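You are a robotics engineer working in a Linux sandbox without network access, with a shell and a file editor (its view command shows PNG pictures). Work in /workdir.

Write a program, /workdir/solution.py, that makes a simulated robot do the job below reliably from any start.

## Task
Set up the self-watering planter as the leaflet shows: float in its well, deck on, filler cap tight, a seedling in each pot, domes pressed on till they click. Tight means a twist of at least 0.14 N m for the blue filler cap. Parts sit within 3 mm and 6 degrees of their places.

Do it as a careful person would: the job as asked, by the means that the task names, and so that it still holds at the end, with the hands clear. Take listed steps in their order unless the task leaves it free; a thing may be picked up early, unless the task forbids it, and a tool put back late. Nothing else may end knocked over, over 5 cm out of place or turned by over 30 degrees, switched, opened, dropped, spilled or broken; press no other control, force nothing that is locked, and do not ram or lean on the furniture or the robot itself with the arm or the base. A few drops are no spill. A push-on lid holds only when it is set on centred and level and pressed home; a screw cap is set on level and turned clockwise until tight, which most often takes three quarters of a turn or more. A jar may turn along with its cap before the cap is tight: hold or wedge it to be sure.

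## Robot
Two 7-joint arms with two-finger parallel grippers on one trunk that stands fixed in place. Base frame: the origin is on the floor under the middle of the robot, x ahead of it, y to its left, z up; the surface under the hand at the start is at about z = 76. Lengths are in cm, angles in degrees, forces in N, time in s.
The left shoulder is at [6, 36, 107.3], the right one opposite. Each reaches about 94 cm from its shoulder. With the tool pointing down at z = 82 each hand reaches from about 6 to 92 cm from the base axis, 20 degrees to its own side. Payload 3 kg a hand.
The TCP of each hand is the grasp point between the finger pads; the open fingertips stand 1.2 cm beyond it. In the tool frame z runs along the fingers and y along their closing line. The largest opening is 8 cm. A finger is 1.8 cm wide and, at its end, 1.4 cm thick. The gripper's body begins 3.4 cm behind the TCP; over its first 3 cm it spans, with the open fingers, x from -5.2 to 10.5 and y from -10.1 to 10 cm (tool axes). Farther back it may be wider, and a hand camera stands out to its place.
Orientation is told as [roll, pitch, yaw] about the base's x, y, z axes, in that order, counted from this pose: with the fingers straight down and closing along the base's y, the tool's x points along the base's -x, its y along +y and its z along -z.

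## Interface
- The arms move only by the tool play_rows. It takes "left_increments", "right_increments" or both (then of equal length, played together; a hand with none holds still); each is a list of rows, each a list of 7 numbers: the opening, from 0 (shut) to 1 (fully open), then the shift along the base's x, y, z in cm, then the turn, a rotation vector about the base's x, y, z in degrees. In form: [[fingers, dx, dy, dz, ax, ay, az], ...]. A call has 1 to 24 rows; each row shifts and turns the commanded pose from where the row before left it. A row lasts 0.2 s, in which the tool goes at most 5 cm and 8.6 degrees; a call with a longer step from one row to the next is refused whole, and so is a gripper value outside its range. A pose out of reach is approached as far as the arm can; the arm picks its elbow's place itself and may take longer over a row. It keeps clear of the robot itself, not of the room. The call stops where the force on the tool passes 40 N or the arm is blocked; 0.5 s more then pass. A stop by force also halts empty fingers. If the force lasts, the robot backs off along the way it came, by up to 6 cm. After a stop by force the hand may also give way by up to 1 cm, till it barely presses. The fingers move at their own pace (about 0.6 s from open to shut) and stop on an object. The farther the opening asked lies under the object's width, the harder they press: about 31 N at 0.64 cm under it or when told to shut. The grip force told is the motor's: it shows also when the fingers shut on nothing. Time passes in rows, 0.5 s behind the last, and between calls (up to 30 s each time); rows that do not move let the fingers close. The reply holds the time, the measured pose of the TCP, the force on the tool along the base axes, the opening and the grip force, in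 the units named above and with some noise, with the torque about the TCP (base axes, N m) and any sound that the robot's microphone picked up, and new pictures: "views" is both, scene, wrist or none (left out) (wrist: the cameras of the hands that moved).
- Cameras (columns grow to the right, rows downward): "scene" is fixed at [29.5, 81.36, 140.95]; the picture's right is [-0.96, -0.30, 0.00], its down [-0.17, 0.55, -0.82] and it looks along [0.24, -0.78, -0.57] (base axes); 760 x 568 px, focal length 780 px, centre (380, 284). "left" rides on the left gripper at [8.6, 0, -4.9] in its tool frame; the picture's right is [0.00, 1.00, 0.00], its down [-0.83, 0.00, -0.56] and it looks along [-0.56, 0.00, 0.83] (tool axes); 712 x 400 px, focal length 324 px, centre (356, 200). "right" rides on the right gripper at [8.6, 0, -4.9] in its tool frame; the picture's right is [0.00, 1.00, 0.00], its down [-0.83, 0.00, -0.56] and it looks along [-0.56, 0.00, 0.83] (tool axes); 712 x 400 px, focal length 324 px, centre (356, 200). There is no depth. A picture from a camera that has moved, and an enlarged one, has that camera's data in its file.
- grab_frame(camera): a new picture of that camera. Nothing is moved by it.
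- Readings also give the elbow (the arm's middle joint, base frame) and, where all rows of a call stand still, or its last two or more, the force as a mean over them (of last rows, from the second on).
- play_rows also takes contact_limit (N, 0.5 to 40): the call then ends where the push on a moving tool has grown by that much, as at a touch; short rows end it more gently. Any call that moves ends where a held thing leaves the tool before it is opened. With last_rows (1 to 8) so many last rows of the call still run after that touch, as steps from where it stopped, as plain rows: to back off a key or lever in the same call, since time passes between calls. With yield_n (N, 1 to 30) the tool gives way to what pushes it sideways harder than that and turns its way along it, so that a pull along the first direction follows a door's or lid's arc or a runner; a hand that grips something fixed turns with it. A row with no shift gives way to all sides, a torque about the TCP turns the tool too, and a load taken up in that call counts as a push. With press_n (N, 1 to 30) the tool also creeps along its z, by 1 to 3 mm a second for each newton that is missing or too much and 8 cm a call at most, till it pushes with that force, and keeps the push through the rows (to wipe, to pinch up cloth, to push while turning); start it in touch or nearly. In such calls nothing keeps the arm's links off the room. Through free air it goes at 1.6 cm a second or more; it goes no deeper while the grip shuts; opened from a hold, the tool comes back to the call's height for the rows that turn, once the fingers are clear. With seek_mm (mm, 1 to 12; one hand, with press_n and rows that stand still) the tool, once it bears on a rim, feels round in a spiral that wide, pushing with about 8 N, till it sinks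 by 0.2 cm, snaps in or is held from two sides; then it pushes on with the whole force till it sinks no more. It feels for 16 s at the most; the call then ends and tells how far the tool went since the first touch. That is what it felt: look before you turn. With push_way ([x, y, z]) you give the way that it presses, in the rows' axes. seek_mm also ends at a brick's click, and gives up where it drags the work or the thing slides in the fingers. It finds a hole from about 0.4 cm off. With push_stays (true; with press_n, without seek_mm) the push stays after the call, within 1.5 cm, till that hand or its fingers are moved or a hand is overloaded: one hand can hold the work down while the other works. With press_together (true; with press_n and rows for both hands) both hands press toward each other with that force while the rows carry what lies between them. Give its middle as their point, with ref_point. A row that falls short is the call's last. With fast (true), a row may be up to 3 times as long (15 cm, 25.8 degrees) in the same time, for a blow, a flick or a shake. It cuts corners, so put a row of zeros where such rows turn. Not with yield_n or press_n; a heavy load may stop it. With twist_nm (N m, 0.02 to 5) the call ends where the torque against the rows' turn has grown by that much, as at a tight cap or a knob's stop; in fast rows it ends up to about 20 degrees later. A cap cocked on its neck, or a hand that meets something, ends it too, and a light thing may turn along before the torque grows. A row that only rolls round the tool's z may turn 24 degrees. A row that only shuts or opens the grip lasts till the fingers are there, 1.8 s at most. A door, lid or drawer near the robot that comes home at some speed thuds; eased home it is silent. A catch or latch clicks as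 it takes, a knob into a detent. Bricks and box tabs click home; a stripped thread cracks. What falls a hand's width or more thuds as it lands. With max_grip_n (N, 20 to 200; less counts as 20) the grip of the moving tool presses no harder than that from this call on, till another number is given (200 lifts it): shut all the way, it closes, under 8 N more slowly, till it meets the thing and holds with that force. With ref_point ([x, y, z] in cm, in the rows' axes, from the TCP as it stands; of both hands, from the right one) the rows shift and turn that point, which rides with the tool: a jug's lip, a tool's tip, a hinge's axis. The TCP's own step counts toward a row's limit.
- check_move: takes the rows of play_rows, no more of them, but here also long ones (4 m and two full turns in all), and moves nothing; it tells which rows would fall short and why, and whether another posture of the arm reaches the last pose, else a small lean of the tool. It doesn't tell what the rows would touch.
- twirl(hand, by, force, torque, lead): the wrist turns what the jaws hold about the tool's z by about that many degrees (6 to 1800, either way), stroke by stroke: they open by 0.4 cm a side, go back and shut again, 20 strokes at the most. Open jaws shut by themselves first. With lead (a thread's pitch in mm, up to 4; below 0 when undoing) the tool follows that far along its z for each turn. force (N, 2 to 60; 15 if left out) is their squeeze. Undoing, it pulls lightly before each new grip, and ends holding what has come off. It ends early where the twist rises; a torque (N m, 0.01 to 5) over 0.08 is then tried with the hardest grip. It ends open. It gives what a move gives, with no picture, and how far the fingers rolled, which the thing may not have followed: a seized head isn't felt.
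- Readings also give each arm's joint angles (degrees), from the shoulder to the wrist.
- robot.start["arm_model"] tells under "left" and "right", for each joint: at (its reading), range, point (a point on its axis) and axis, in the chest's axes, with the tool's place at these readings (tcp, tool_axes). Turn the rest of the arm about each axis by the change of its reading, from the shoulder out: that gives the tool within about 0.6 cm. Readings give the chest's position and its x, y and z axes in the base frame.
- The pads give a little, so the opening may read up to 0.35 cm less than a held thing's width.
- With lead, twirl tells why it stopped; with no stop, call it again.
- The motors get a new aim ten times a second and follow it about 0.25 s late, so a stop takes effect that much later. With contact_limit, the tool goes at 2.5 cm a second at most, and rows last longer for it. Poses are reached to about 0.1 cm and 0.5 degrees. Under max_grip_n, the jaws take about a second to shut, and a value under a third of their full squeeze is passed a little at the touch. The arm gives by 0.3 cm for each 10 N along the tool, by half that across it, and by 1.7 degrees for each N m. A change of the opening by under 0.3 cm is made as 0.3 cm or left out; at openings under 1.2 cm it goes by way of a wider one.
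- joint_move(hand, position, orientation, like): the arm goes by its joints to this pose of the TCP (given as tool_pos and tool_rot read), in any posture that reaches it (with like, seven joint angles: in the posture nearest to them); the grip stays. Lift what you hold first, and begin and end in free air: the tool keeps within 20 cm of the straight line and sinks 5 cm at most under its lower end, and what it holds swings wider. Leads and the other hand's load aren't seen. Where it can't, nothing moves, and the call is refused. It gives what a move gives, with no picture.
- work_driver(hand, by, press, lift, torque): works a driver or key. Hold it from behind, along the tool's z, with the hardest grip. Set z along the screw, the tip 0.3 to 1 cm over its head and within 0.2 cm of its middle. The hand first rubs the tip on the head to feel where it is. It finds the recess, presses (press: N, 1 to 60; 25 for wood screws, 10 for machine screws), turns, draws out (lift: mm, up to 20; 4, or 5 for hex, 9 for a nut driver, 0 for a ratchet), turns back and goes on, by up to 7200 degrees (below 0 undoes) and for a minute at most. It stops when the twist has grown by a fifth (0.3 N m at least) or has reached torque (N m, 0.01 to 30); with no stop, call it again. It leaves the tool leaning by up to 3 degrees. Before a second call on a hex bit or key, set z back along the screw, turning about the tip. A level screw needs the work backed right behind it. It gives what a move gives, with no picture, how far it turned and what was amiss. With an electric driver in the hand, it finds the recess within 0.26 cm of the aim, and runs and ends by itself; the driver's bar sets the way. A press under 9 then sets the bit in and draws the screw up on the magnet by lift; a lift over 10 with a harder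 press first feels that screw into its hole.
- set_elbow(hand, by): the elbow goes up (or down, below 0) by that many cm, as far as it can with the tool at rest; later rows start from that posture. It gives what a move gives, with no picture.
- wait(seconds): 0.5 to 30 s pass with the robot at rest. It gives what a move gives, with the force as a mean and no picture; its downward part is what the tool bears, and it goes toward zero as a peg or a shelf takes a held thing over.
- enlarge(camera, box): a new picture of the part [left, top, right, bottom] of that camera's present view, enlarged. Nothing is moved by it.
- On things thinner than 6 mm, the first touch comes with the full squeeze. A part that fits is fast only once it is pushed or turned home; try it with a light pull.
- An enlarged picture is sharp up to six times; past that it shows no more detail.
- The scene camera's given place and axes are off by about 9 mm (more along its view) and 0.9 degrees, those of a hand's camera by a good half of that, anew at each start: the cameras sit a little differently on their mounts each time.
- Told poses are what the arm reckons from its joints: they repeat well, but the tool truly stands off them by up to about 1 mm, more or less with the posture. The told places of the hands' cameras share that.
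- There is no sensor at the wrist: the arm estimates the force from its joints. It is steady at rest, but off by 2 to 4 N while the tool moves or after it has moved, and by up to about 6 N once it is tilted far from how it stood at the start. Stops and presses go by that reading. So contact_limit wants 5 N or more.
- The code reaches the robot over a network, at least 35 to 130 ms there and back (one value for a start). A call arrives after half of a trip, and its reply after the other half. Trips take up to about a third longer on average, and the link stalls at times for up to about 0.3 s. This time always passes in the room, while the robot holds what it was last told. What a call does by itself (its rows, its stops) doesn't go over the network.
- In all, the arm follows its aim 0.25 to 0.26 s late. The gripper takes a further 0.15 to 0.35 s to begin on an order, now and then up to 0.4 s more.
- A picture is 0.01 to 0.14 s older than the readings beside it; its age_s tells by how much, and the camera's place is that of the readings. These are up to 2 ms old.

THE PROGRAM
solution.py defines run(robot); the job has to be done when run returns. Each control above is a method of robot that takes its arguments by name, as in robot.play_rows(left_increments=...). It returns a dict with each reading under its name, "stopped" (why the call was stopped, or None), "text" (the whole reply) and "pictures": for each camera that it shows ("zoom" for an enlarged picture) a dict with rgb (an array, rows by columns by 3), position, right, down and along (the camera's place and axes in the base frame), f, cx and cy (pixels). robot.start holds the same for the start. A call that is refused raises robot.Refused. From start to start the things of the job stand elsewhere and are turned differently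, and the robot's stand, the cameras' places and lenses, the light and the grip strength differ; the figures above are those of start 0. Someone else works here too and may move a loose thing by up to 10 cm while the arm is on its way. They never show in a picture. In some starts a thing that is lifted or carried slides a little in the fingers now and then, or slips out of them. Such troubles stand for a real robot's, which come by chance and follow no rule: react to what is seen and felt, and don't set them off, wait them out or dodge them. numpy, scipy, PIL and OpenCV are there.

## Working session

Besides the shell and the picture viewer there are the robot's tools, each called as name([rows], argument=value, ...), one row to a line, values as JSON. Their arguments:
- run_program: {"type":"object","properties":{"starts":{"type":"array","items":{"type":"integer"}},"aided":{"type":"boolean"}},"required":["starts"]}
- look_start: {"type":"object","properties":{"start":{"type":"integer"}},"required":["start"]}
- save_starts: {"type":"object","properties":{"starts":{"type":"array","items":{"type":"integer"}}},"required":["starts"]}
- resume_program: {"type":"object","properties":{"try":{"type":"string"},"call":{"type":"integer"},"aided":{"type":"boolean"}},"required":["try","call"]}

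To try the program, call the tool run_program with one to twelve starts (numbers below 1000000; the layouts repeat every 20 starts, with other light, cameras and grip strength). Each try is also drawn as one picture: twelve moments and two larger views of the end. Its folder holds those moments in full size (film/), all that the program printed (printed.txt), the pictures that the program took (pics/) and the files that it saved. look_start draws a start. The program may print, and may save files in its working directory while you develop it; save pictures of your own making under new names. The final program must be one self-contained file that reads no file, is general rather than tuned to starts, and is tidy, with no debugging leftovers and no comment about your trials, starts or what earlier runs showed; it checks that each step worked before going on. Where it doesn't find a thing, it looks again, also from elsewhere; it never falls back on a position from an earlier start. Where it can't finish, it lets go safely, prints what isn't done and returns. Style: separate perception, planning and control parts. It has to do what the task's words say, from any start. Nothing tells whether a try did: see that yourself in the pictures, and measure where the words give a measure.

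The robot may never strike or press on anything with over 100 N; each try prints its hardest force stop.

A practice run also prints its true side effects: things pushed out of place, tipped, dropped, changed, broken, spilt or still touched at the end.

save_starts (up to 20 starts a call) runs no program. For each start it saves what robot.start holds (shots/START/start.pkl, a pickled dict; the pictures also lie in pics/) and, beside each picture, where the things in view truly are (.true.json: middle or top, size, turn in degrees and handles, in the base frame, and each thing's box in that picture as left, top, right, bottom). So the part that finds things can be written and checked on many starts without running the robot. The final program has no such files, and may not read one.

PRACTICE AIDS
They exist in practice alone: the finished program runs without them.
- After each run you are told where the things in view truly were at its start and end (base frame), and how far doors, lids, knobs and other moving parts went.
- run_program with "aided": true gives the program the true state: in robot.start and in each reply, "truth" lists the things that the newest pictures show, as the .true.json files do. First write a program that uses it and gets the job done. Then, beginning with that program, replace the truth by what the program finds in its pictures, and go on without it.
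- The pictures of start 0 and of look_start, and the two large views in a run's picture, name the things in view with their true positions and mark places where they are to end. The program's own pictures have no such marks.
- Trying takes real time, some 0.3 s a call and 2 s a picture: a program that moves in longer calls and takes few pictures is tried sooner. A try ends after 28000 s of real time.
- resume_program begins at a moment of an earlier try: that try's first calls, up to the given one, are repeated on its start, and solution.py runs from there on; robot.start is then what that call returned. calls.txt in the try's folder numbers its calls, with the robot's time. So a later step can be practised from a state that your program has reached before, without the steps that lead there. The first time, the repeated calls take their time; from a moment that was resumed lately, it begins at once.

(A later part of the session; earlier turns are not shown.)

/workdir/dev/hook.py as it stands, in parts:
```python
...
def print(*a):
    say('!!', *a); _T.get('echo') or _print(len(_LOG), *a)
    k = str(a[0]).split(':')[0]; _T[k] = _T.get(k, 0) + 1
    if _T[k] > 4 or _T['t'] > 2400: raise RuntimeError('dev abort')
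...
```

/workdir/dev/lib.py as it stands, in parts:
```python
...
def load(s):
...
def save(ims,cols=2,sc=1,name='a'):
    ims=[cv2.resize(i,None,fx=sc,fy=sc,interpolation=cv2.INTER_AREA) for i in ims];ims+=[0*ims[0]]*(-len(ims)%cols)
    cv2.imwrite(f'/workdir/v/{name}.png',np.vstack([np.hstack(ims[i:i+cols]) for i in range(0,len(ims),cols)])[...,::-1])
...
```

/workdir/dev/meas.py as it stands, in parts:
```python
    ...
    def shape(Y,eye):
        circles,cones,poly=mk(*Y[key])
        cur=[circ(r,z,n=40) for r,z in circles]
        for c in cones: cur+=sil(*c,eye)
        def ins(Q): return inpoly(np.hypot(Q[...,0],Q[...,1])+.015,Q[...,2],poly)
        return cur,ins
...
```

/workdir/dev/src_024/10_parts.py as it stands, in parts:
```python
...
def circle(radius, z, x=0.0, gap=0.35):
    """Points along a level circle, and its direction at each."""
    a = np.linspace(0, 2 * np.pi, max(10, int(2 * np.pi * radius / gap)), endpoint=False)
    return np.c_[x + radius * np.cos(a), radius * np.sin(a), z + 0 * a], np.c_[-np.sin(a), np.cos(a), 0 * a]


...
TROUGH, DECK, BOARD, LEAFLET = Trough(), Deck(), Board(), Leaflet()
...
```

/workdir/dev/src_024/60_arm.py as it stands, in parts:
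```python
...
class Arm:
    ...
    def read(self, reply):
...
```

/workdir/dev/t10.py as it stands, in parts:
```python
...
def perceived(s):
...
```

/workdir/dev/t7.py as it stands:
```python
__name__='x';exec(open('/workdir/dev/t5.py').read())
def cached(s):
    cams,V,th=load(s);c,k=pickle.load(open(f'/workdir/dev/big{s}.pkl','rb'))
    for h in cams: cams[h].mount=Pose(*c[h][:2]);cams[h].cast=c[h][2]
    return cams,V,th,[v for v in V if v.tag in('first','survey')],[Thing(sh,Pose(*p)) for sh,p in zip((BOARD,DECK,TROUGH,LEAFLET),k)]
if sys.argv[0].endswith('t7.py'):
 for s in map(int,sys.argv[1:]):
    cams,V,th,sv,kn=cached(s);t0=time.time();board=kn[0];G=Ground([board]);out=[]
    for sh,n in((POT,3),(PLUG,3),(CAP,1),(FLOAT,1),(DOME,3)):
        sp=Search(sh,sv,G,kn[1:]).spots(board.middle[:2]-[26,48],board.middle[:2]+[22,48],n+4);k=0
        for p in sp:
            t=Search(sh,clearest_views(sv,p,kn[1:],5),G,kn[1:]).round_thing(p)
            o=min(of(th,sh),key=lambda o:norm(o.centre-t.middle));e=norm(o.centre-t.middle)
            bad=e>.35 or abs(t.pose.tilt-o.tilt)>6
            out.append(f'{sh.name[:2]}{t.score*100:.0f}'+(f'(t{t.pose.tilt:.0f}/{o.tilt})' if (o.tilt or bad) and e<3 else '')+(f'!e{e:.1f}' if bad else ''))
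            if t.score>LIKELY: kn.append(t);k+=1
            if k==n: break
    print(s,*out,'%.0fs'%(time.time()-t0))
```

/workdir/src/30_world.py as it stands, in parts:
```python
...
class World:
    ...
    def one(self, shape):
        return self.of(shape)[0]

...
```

```bash
cd /workdir && ls runs | tail -12; ls runs/025_start1 runs/025_start1/film; cat dev/wd.py; cat dev/t46.py; cat dev/hook.py; grep -n "" runs/025_start1/calls.txt | sed -n 98,110p | cut -c1-300
```

```text
024_start34
024_start35
024_start36
024_start46
025_start0
025_start1
025_start10
025_start11
025_start15
025_start3
025_start5
025_start8
runs/025_start1:
calls.txt
film
film.png
log.pkl
pics
printed.txt
solution.py
trace.txt
wall.pkl

runs/025_start1/film:
00_0s.png
01_19s.png
02_39s.png
03_59s.png
04_78s.png
05_96s.png
06_113s.png
07_162s.png
08_189s.png
09_221s.png
10_263s.png
11_294s.png
import sys,glob,os,pickle,time
os.environ['OMP_NUM_THREADS']='1';os.environ['OPENBLAS_NUM_THREADS']='1'
for _f in sorted(glob.glob('/workdir/src/[0-9]*.py')): exec(compile(open(_f).read(),_f,'exec'))
_s=open('/workdir/dev/lib.py').read();exec(_s[_s.index('def draw'):])
np.set_printoptions(precision=2,suppress=True,linewidth=200)
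def wload(f):
    d=pickle.load(open(f,'rb'));w=World();w.level=d['level']
    for n,p,R,fit in d['things']:
        t=Thing(globals()[n],Pose(p,R));w.things.append(t)
        if fit: w.fitted.append(t)
    w.fitted.sort(key=lambda t:t.shape is not TROUGH)
    c=w.clutter;c.seen,c.bare,c.explained=d['seen'],d['bare'],d['explained'];c.conclude([])
    class R: start=d['start']
    arms=[Arm(R,h) for h in HANDS]
    for a,(p,Rm,o) in zip(arms,d['arms']): a.pose=Pose(p,Rm);a.opening=a.order=o
    return w,Planner(w,arms),arms
def tt(arm,t):
    c=arm.kinematics.coordinates(t.p,t.R); return f'{c[:3].round(1)} y{c[6]:.0f} l{c[3:5].round()}'
"dump the world at a call: t46.py RUN call"
import sys
RUN0,N=sys.argv[1],int(sys.argv[2])
src=open('/workdir/dev/replay.py').read()
a,b=src.split("_T['echo']=True")
sys.argv=['x',RUN0,'quiet',str(N)]+sys.argv[3:]
exec(a);_p=print
exec("_T['echo']=True"+b)
j=STATE['job'];w=j.world;names={id(v):k for k,v in globals().items() if k.isupper()}
pickle.dump(dict(things=[(names[id(t.shape)],t.pose.p,t.pose.R,t in w.fitted) for t in w.things],level=w.level,seen=w.clutter.seen,bare=w.clutter.bare,explained=w.clutter.explained,
  start=pickle.load(open(RUN+'/log.pkl','rb'))[0],arms=[(a.pose.p,a.pose.R,a.opening) for a in j.mover.arms]),open(f'/workdir/dev/wd_{RUN0}_{N}.pkl','wb'))
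print(len(_LOG),[(t.name,t.middle.round(1)) for t in w.things])


# ---------------- development hooks (not part of the final program) ----------------
import pickle, time, traceback
np.set_printoptions(precision=2, suppress=True, linewidth=200)
_LOG, _T = [], {'truth': [], 't': 0}
_NAMES = {'white planter trough': TROUGH, 'cork float': FLOAT, 'green planter deck': DECK, 'small clay pot': POT, 'basil seedling plug': PLUG, 'clear dome': DOME, 'blue filler cap': CAP}
_OUT = []
def say(*a):
    _OUT.append(' '.join(map(str, ('%5.0f' % _T['t'], len(_LOG), *a))))
    if _T.get('echo'): _print(_OUT[-1])
_print = print
def print(*a):
    say('!!', *a); _T.get('echo') or _print(len(_LOG), *a)
    k = str(a[0]).split(':')[0]; _T[k] = _T.get(k, 0) + 1
    if _T[k] > 4 or _T['t'] > 2400: raise RuntimeError('dev abort')
class Spy:
    def __init__(s, robot): s.robot, s.start, s.Refused = robot, robot.start, robot.Refused
    def __getattr__(s, name):
        def call(**k):
            t0, s0 = time.time(), _T['t']
            try: r = getattr(s.robot, name)(**k)
            except s.Refused as e:
                _LOG.append((name, k, str(e))); say('REFUSED', name, e); raise
            _LOG.append((name, k, {**r, 'pictures': {c: {**p, 'rgb': cv2.imencode('.png', np.asarray(p['rgb']))[1]} for c, p in (r.get('pictures') or {}).items()}}))
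            if r.get('truth'): _T['truth'] = r['truth']
            _T['t'] = r.get('time_s', _T['t']); _T.setdefault('wall', []).append((name, time.time() - t0, _T['t'] - s0, len(k.get('left_increments') or k.get('right_increments') or [])))
            extra = [l for l in r['text'].split('\n') if l.strip() and not l.startswith(('left_', 'right_', 'chest', 'time_s', 'stops so far')) and 'joints allow' not in l]
            if name not in ('grab_frame', 'enlarge') and extra and 'every row is in reach' not in r['text']:
                h = k.get('hand') or ('left' if 'left_increments' in k else 'right')
                say('  ', name, {a: b for a, b in k.items() if 'incr' not in a}, ' / '.join(extra).replace("; the commanded pose now lies on the row's line, as far along as the tool got", '')[:330], r.get(h + '_tool_pos'), r.get(h + '_contact_force'))
            return r
        return call
def terr(t):
    c = [q for q in _T['truth'] if _NAMES.get(q['name']) is t.shape]
    if not c: return ''
    q = min(c, key=lambda q: norm(t.middle - q['centre']))
    return f" err{t.middle - q['centre']} tilt {t.pose.tilt:.1f}/{q['tilt']}" + ('' if t.shape.round else f" yaw{wrap(t.pose.yaw - q['yaw']):.1f}")
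def after(cls, name, f):
    old = getattr(cls, name)
    def new(*a, **k):
        r = old(*a, **k); f(r, *a, **k); return r
    setattr(cls, name, new)
def before(cls, name, f):
    old = getattr(cls, name)
    def new(*a, **k):
        f(*a, **k); return old(*a, **k)
    setattr(cls, name, new)
def tool_text(arm, t):
    c = arm.kinematics.coordinates(t.p, t.R); return f'{c[:3].round(1)} y{c[6]:.0f} l{c[3:5].round()}'
_F = []
after(Search, 'fitted', lambda r, *a: _F.append(r))
def best(shape):
    c = [t for t in _F if t.shape is shape]; _F[:] = [t for t in _F if t.shape is not shape]
    t = max(c, key=lambda t: t.score, default=None); return f's{t.score:.2f} m{t.match:.2f} n{len(c)}' if t else ''
before(World, 'refit', lambda *a: _F.clear())
before(World, 'refit_planter', lambda *a: _F.clear())
after(World, 'refit', lambda r, w, t, v: say('  refit', t.name, len(v), best(t.shape), t.middle, f't{t.pose.tilt:.0f}', terr(t)))
after(World, 'refit_planter', lambda r, w, v: say('  planter', [f'{f.match:.2f}' for f in _F], terr(w.one(TROUGH))) or _F.clear())
before(World, 'seen_in', lambda *a: _F.clear())
after(World, 'seen_in', lambda r, w, s, t, v: say('  seen_in', t.name, r, [(round(f.score, 2), round(f.match, 2), s.pose.to_local(f.pose.p).round(2).tolist(), round(angle_between(f.pose.axis, s.up).item(), 1)) for f in (max(_F[:len(_F) // 2], key=lambda f: f.match), max(_F[len(_F) // 2:], key=lambda f: f.match))]))
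after(World, 'refit_base', lambda r, w, t, a: say('  base', t.name, [f'{f.match:.2f}' for f in _F], t.middle, terr(t)))
after(World, 'find_again', lambda r, w, t, v: say('  found again', t.name, best(t.shape), t.middle, round(t.pose.yaw), terr(t)))
after(World, 'find_parts', lambda r, w, sh, v, c, h: say('  parts', sh.name, [(t.middle.round(1).tolist(), round(t.score, 2), round(t.pose.tilt)) for t in w.loose(sh)], 'doubt', len(r)))
after(World, 'find_large', lambda r, w, *a: say('  large', [(t.name, t.middle.round(1).tolist(), round(t.score, 2), round(t.pose.yaw), round(t.pose.tilt)) for t in w.things]))
after(Search, 'held', lambda r, s, pose, tool: say('  held', r.name, f'm{r.match:.2f}', 'slid', (r.middle - pose.to_world(r.shape.middle)) @ tool.R, turn_vector(r.pose.R @ pose.R.T) @ tool.R, terr(r)))
before(Handler, 'shove', lambda s, p: say('take shove', p.arm.hand, p.thing.name, f'cost {p.cost:.1f}', tool_text(p.arm, p.tool), p.shift))
before(Handler, 'take', lambda s, p: say('take', p.arm.hand, p.thing.name, f'w{p.grips.width} cost {p.cost:.1f}', tool_text(p.arm, p.thing.pose @ p.grip), '->', p.goal.p.round(1), f'tilt {p.thing.pose.tilt:.0f}>{p.goal.tilt:.0f}'))
after(Handler, 'lower', lambda r, s, arm, seat, tool: say('  lowered', f'left {r:.2f}', 'off', arm.pose.p - tool.p, 'F', arm.force, 'op', arm.opening, 'dq %.0f' % abs(arm.joints - arm.kinematics.solve(arm.pose.p[None], arm.pose.R[None])[0]).max()))
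after(Job, 'look_over', lambda r, j: say('  over', [(round(f.score, 2), round(f.match, 2)) for f in _F if f.shape is DOME]))
before(Job, 'attempt', lambda s, name, *a, **k: say('==', name))
after(Arm, 'unwind', lambda r, a: say('  unwound', a.hand, a.joints.round()))
_run = run
def run(robot):
    t0 = time.time()
    try: _run(Spy(robot))
    except Exception as e: say(traceback.format_exc()); _print(e if 'dev abort' in str(e) else traceback.format_exc()[-600:])
    finally:
        if not _T.get('echo'):
            open('trace.txt', 'w').write('\n'.join(_OUT) + '\n'); pickle.dump((dict(robot.start), _LOG), open('log.pkl', 'wb')); pickle.dump(_T.get('wall'), open('wall.pkl', 'wb'))
        _print('calls', len(_LOG), 'pictures', sum(l[0] in ('grab_frame', 'enlarge') for l in _LOG), 'sim %.0f real %.0f cpu %.0f' % (_T['t'], time.time() - t0, time.process_time()))
98:98 106.6 s play_rows
99:99 107.8 s play_rows
100:100 107.8 s grab_frame
101:101 113.2 s play_rows
102:102 114.3 s play_rows
103:103 142.5 s check_move
104:104 148.2 s play_rows
105:105 148.3 s grab_frame
106:106 148.6 s enlarge
107:107 149.9 s play_rows
108:108 153.1 s play_rows
109:109 153.1 s enlarge
110:110 154.5 s play_rows
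```

```bash
cd /workdir && ls dev; cat dev/replay.py; cat dev/moved.py; cat dev/mkfault.py
```

```text
X8.pkl
X8b.pkl
big0.pkl
big1.pkl
big10.pkl
big11.pkl
big12.pkl
big13.pkl
big14.pkl
big15.pkl
big16.pkl
big17.pkl
big18.pkl
big19.pkl
big2.pkl
big3.pkl
big4.pkl
big5.pkl
big6.pkl
big7.pkl
big8.pkl
big9.pkl
brief.sh
cal0.py
close.pkl
col.pkl
collect.py
e1.py
e2.py
e3.py
e4.py
e5.py
e6.py
e7.py
e8.py
e9.py
fa_022_start13_207.pkl
fa_022_start18_246.pkl
fa_022_start18_600.pkl
fa_022_start19_380.pkl
fa_022_start2_133.pkl
fault.py
getheld.py
getsurvey.py
held_017_start0.pkl
held_017_start15.pkl
held_017_start8.pkl
held_017_start9.pkl
held_019_start1.pkl
held_019_start14.pkl
held_019_start15.pkl
held_019_start16.pkl
held_019_start17.pkl
held_019_start2.pkl
held_019_start4.pkl
heldlib.py
hook.py
lib.py
m1.py
m2.py
m3.py
mc.sh
mc0.txt
mc1.txt
mc2.txt
mc3.txt
mc_a.txt
mc_b.txt
meas.py
mkfault.py
mkworld.py
moved.py
noway.pkl
presses.py
replay.py
rp_023_start34_625.pkl
rp_023_start34_642.pkl
rp_024_start13_144.pkl
rp_024_start13_195.pkl
small0.pkl
small1.pkl
small10.pkl
small11.pkl
small12.pkl
small13.pkl
small14.pkl
small15.pkl
small16.pkl
small17.pkl
small18.pkl
small19.pkl
small2.pkl
small3.pkl
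small4.pkl
small5.pkl
small6.pkl
small7.pkl
small8.pkl
small9.pkl
solution_020.py
src_024
sub.py
survey_only.py
sv1.pkl
sv10.pkl
sv11.pkl
sv12.pkl
sv14.pkl
sv15.pkl
sv16.pkl
sv17.pkl
sv2.pkl
sv4.pkl
sv9.pkl
svlib.py
t1.py
t10.py
t11.py
t12.py
t13.py
t14.py
t15.py
t16.py
t17.py
t18.py
t19.py
t2.py
t20.py
t21.py
t22.py
t23.py
t24.py
t25.py
t26.py
t27.py
t28.py
t29.py
t29.sh
t3.py
t30.py
t31.py
t32.py
t33.py
t34.py
t35.py
t36.py
t37.py
t38.py
t39.py
t4.py
t40.py
t41.py
t42.py
t43.py
t44.py
t45.py
t46.py
t5.py
t6.py
t7.py
t8.py
t9.py
tr.py
w1.pkl
w10.pkl
w11.pkl
w12.pkl
w14.pkl
w15.pkl
w16.pkl
w17.pkl
w2.pkl
w3.pkl
w4.pkl
w5.pkl
w6.pkl
w7.pkl
w9.pkl
wd.py
wd_025_start1_102.pkl
x0.py
"replay.py RUN [own] [calls...] : runs the program against a logged try; draws the last fit made after each given call"
import sys,glob,os,pickle
os.environ['OMP_NUM_THREADS']='1';os.environ['OPENBLAS_NUM_THREADS']='1'
RUN=sorted(glob.glob(f'/workdir/runs/{sys.argv[1]}*'))[0];ARG=sys.argv[2:]
if 'own' in ARG: ARG.remove('own');exec(compile(open(RUN+'/solution.py').read(),'sol','exec'))
else:
    for _f in sorted(glob.glob('/workdir/src/[0-9]*.py'))+['/workdir/dev/hook.py']: exec(compile(open(_f).read(),_f,'exec'))
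_s=open('/workdir/dev/lib.py').read();exec(_s[_s.index('def draw'):])
WANT=[int(a) for a in ARG if a.isdigit()];FITS={};STATE={}
class End(BaseException): pass
class Replay:
    class Refused(Exception): pass
    def __init__(s): s.start,s.log=pickle.load(open(RUN+'/log.pkl','rb'));s.i=0
    def __getattr__(s,name):
        def call(**k):
            if s.i>=len(s.log) or (WANT and s.i>=max(WANT)): raise End
            while s.log[s.i][0]!=name or (name=='play_rows' and set(k)!=set(s.log[s.i][1])):
                if name=='check_move': return dict(text='every row is in reach')
                if name=='play_rows' and s.log[s.i][0]!='check_move' and not (s.log[s.i][0]=='play_rows' and len(s.log[s.i][1])==1): _LOG.append(None) if 0 else 0;return s.last
                s.i+=1;_LOG.append(('skip',))
                if s.i>=len(s.log): raise End
            r=s.log[s.i][2];s.i+=1
            if isinstance(r,str): raise s.Refused(r)
            if 'left_tool_pos' in r: s.last=r
            return {**r,'pictures':{c:{**p,'rgb':cv2.imdecode(p['rgb'],-1)} for c,p in r['pictures'].items()}}
        return call
def keep(r,s,*b):
    if len(_LOG) in WANT: FITS.setdefault((len(_LOG),s.shape.name,id(s.views[-1]),len(s.views)),[]).append((r,s.views,[Thing(o.shape,o.pose) for o in s.others]))
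after(Search,'fitted',keep)
after(Job,'__init__',lambda r,s,*a:STATE.update(job=s))
_T['echo']=True
if 'quiet' in ARG: _print=lambda *a:None
try: _run(Spy(Replay()))
except (End,RuntimeError): pass
import builtins;print=builtins.print
def overlays():
    ims=[]
    for k,c in FITS.items():
        t,vs,oth=max(c,key=lambda c:c[0].score)
        if len(vs)==1 or 'all' in ARG:
            for v in vs[-2:]:
                im=draw(v,[t],oth);cv2.putText(im,f'{k[0]} {k[1]} s{t.score:.2f} m{t.match:.2f} t{t.pose.tilt:.0f}',(4,16),0,.55,(255,255,0),2);ims.append(im)
    return ims
if WANT and sys.argv[0].endswith('replay.py'): save(overlays(),2,1 if len(FITS)<7 else .8)
import pickle,sys,numpy as np
for run in sys.argv[1:]:
    start,log=pickle.load(open(f'/workdir/runs/{run}/log.pkl','rb'))
    known=[(t['name'],np.array(t['centre'])) for t in start['truth']]
    tools=[np.array(start[h+'_tool_pos']) for h in('left','right')];near=[]
    out=[]
    for i,(n,k,r) in enumerate(log,1):
        if isinstance(r,str): continue
        if 'left_tool_pos' in r:
            tools=[np.array(r[h+'_tool_pos']) for h in('left','right')]
            near=(near+tools)[-12:]
        for t in r.get('truth') or []:
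            c=np.array(t['centre'])
            if not any(nm==t['name'] and np.linalg.norm(c-p)<1.0 for nm,p in known):
                if any(nm==t['name'] for nm,p in known) and min(np.linalg.norm(c-p) for p in near+tools)>7: out.append((i,t['name'],c.tolist()))
                known.append((t['name'],c))
    print(run,out[:8])
"mkfault.py START:fault,fault ... -> dev/fault.py"
import sys,pickle
T={}
for a in sys.argv[1:]:
    s,f=a.split(':');st=pickle.load(open(f'/workdir/shots/{s}/start.pkl','rb'));T[tuple(st['left_tool_pos'])]=f.split(',')
open('/workdir/dev/fault.py','w').write('''
_FT=%r
_FAULTS=[]
def _init(r, job, robot):
    _FAULTS[:] = next((f for p, f in _FT.items() if norm(np.array(p) - robot.start['left_tool_pos']) < .3), []); say('faults', _FAULTS)
after(Job, '__init__', _init)
def _fault(name):
    if name in _FAULTS:
        _FAULTS.remove(name); say('FAULT', name); return True
_lower = Handler.lower
def lower(s, arm, seat, tool):
    if seat.shape is DOME and seat.base.shape is POT and len(s.world.loose(DOME)) == 1 and _fault('domeoff'): tool = tool.shifted(np.array([.3, .1, 0]))
    return _lower(s, arm, seat, tool)
Handler.lower = lower
_press = Arm.press
def press(s, force, *a, **k):
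    if not k and 'nopress' in _FAULTS:
        if force == 30: _fault('nopress')
        return
    return _press(s, force, *a, **k)
Arm.press = press
def _moved(w, t, d, yaw=0):
    w.shift(t, Pose(t.pose.p + np.array([*d, 0]), turn(yaw * EZ) @ t.pose.R))
def _step(job, name, *a, **k):
    w = job.world
    if name == 'put the float in its well' and _fault('float'): _moved(w, w.one(FLOAT), (-5, 3))
    if name == 'put the float in its well' and _fault('trough0'): _moved(w, w.one(TROUGH), (-4, 5), 12)
    if name == 'put the deck on' and _fault('deck'): _moved(w, w.one(DECK), (-1, -6), 10)
    if name == 'screw the filler cap tight' and _fault('trough1'): _moved(w, w.one(TROUGH), (3, -6), -10)
    if name == 'screw the filler cap tight' and _fault('cap'): _moved(w, w.one(CAP), (-7, -2))
    if name == 'put pot 3 in' and _fault('pot'): _moved(w, w.loose(POT)[0], (-6, 6))
    if name == 'put seedling 2 in' and _fault('trough2'): _moved(w, w.one(TROUGH), (-1, 6.4), 3)
    if name == 'put seedling 3 in' and _fault('plug'): _moved(w, w.loose(PLUG)[0], (-2, 2))
    if name == 'press dome 2 on' and _fault('trough3'): _moved(w, w.one(TROUGH), (2.5, 1), 0)
    if name == 'press dome 3 on' and _fault('dome'): _moved(w, w.loose(DOME)[0], (-8, -4))
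before(Job, 'attempt', _step)
_follow = Arm.follow
def follow(s, way, step=4.8):
    "drop/NAME/number/share/lean"
    if s.load and step == 4.8 and norm((way[-1].p - s.pose.p)[:2]) > 5:
        for f in _FAULTS:
            k = f.split('/')
            if k[0] == 'drop' and k[1] in s.load.name and sum(t.shape is s.load.shape for t in _T['job'].world.fitted) == int(k[2]):
                _fault(f); poses = s.path(way, step, 8.3, eased=True)
                far = np.array([norm((p.p - s.pose.p)[:2]) for p in poses]); n = max(1, int(np.argmax(far >= float(k[3]) * far[-1])))
                if float(k[4]):
                    s.play(poses[:n + 1]); p = s.pose.shifted(4 * EZ); _follow(s, [p @ Pose(R=turn(float(k[4]) * EY))])
                    load, s.load = s.load, None; s.open_to(8)
                else:
                    s.play(poses[:n + 1]); load, s.load = s.load, None; s.order = min(s.opening + 2.2, 8) if load.shape is not DECK else 4.4; s.play([s.pose] * 3)
                s.call('wait', seconds=1.5); s.look(); say('dropped', load.middle, terr(load))
                raise Lost(load, f'the {load.name} was dropped on purpose')
    return _follow(s, way, step)
Arm.follow = follow
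after(Job, '__init__', lambda r, j, robot: _T.update(job=j))
''' % T)
```

```bash
cd /workdir && cat dev/lib.py | sed -n 1,200p | tail -30; ls runs/025_start1/pics | head -40; python - <<'E'
import pickle
s,log=pickle.load(open('/workdir/runs/025_start1/log.pkl','rb'))
for t in s['truth']: print({k:v for k,v in t.items() if k!='box'})
E
```

```text
import glob,pickle,time,sys,os
os.environ['OMP_NUM_THREADS']='1';os.environ['OPENBLAS_NUM_THREADS']='1'
for _f in sorted(glob.glob('/workdir/src/[0-9]*.py')): exec(compile(open(_f).read(),_f,'exec'))
np.set_printoptions(precision=2,suppress=True,linewidth=170);cv2.setNumThreads(1)
KIND={'white planter trough':TROUGH,'cork float':FLOAT,'green planter deck':DECK,'small clay pot':POT,'basil seedling plug':PLUG,'clear dome':DOME,'blue filler cap':CAP,'planter leaflet':LEAFLET}
def load(s):
    L=pickle.load(open(sorted(glob.glob(f'/workdir/runs/01[234]_start{s}/log.pkl'))[-1],'rb'))
    cams={h:Camera() for h in HANDS};V=[];T={}
    for l in L:
        v=View(cams[l['cam']],l['pic'],Pose(*l['tool']),l['opening']);v.tag=l['tag'];v.hand=l['cam'];v.aim=l['aim'];V.append(v)
        for t in l['truth']:
            if t['name'] in KIND and not any(k[0]==t['name'] and norm(np.subtract(k[1],t['centre']))<1 for k in T): T[t['name'],tuple(t['centre'])]=t
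    th=[]
    for t in T.values():
        sh=KIND[t['name']];R=turn(t['yaw']*EZ);a=Thing(sh,Pose(np.array(t['centre'])-R@sh.middle,R));a.tilt=t['tilt'];a.centre=np.array(t['centre']);th.append(a)
    d=[t for t in th if t.shape is DECK][0]
    b=Thing(BOARD,Pose([d.pose.p[0]-5.8,d.pose.p[1],76],turn(-90*EZ)));b.tilt=0;b.centre=b.middle;th.append(b)
    return cams,V,th
def draw(v,things,others=None,check=True):
    im=v.rgb.copy()
    for t in things:
        P,px,n=v.outline(t,things if others is None else others)
        if not len(P): continue
        near=max(.06*v.scale(t.middle),.8);o,f=v.edges_near(px,n,2*near);ok=f&(abs(o)<near)
        for p,k in zip(px,ok): cv2.circle(im,(int(p[0]*16),int(p[1]*16)),14,(0,255,255) if k else (255,0,255),-1,cv2.LINE_AA,4)
    return im
def save(ims,cols=2,sc=1,name='a'):
    ims=[cv2.resize(i,None,fx=sc,fy=sc,interpolation=cv2.INTER_AREA) for i in ims];ims+=[0*ims[0]]*(-len(ims)%cols)
    cv2.imwrite(f'/workdir/v/{name}.png',np.vstack([np.hstack(ims[i:i+cols]) for i in range(0,len(ims),cols)])[...,::-1])
def of(th,sh): return [t for t in th if t.shape is sh]
000_left.json
000_left.png
000_right.json
000_right.png
000_scene.json
000_scene.png
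006_left.json
006_left.png
011_right.json
011_right.png
016_left.json
016_left.png
020_left.json
020_left.png
023_left.json
023_left.png
026_left.json
026_left.png
030_left.json
030_left.png
033_left.json
033_left.png
034_zoom.json
034_zoom.png
038_left.json
038_left.png
039_zoom.json
039_zoom.png
042_left.json
042_left.png
043_zoom.json
043_zoom.png
047_left.json
047_left.png
048_zoom.json
048_zoom.png
051_left.json
051_left.png
055_left.json
055_left.png
{'name': 'white planter trough', 'centre': [51.3, -10.0, 80.0], 'size': [27.0, 7.4, 5.8], 'yaw': -90.0, 'tilt': 0, 'foot_top_z': [77.1, 82.9]}
{'name': 'cork float', 'centre': [72.0, -14.1, 78.8], 'size': [1.7, 1.7, 5.6], 'yaw': 16.0, 'tilt': 0, 'foot_top_z': [76.0, 81.6]}
{'name': 'green planter deck', 'centre': [62.3, -10.0, 79.3], 'size': [25.8, 6.2, 2.1], 'yaw': -90.0, 'tilt': 0, 'foot_top_z': [78.3, 80.4]}
{'name': 'small clay pot', 'centre': [47.6, 16.7, 79.1], 'size': [4.7, 4.5, 4.0], 'yaw': -144.0, 'tilt': 0, 'foot_top_z': [77.1, 81.1]}
{'name': 'basil seedling plug', 'centre': [49.3, 9.0, 80.4], 'size': [3.3, 3.3, 6.6], 'yaw': -90.0, 'tilt': 0, 'foot_top_z': [77.1, 83.7]}
{'name': 'small clay pot', 'centre': [56.0, 19.7, 79.1], 'size': [4.7, 4.5, 4.0], 'yaw': -81.0, 'tilt': 0, 'foot_top_z': [77.1, 81.1]}
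{'name': 'basil seedling plug', 'centre': [54.7, 9.3, 80.4], 'size': [3.3, 3.3, 6.6], 'yaw': 149.0, 'tilt': 0, 'foot_top_z': [77.1, 83.7]}
{'name': 'small clay pot', 'centre': [63.7, 16.2, 79.1], 'size': [4.7, 4.5, 4.0], 'yaw': -90.0, 'tilt': 0, 'foot_top_z': [77.1, 81.1]}
{'name': 'basil seedling plug', 'centre': [63.7, 9.0, 80.4], 'size': [3.3, 3.3, 6.6], 'yaw': -90.0, 'tilt': 0, 'foot_top_z': [77.1, 83.7]}
{'name': 'clear dome', 'centre': [44.8, -29.5, 79.0], 'size': [4.8, 4.5, 4.7], 'yaw': -100.0, 'tilt': 19, 'foot_top_z': [75.9, 82.1]}
{'name': 'clear dome', 'centre': [70.2, -33.4, 78.3], 'size': [4.8, 4.5, 4.7], 'yaw': -105.0, 'tilt': 0, 'foot_top_z': [76.0, 80.7]}
{'name': 'clear dome', 'centre': [60.2, -35.4, 79.4], 'size': [4.8, 4.5, 4.7], 'yaw': -23.0, 'tilt': 0, 'foot_top_z': [77.1, 81.8]}
{'name': 'blue filler cap', 'centre': [53.4, -36.4, 77.8], 'size': [3.3, 3.3, 1.5], 'yaw': 23.0, 'tilt': 0, 'foot_top_z': [77.1, 78.6]}
{'name': 'soda stand head', 'centre': [83.0, -18.0, 114.5], 'handles': [[77.1, -18.0, 114.7]], 'moves': 'slides', 'axis': [0.0, 0.0, -1.0], 'now': 0.0, 'shut_open': [0.0, 15.0]}
{'name': 'soda bottle', 'centre': [82.0, -31.0, 85.7], 'size': [8.0, 7.8, 19.5], 'yaw': 90.0, 'tilt': 0, 'foot_top_z': [76.0, 95.5]}
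{'name': 'planter leaflet', 'centre': [76.4, 10.6, 89.3], 'size': [42.0, 19.3, 26.5], 'yaw': -90.0, 'tilt': 0, 'foot_top_z': [76.0, 102.5]}
```

View /workdir/runs/025_start1/film/07_162s.png

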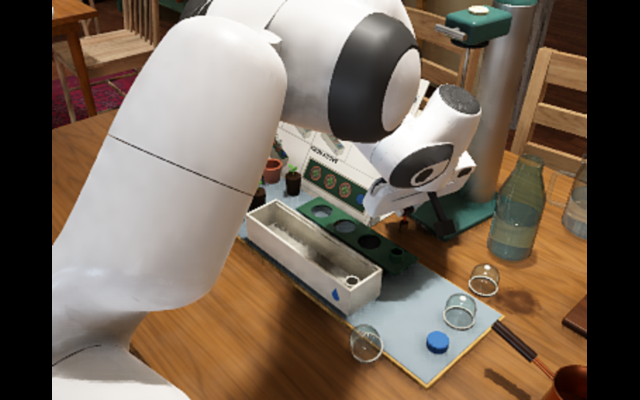

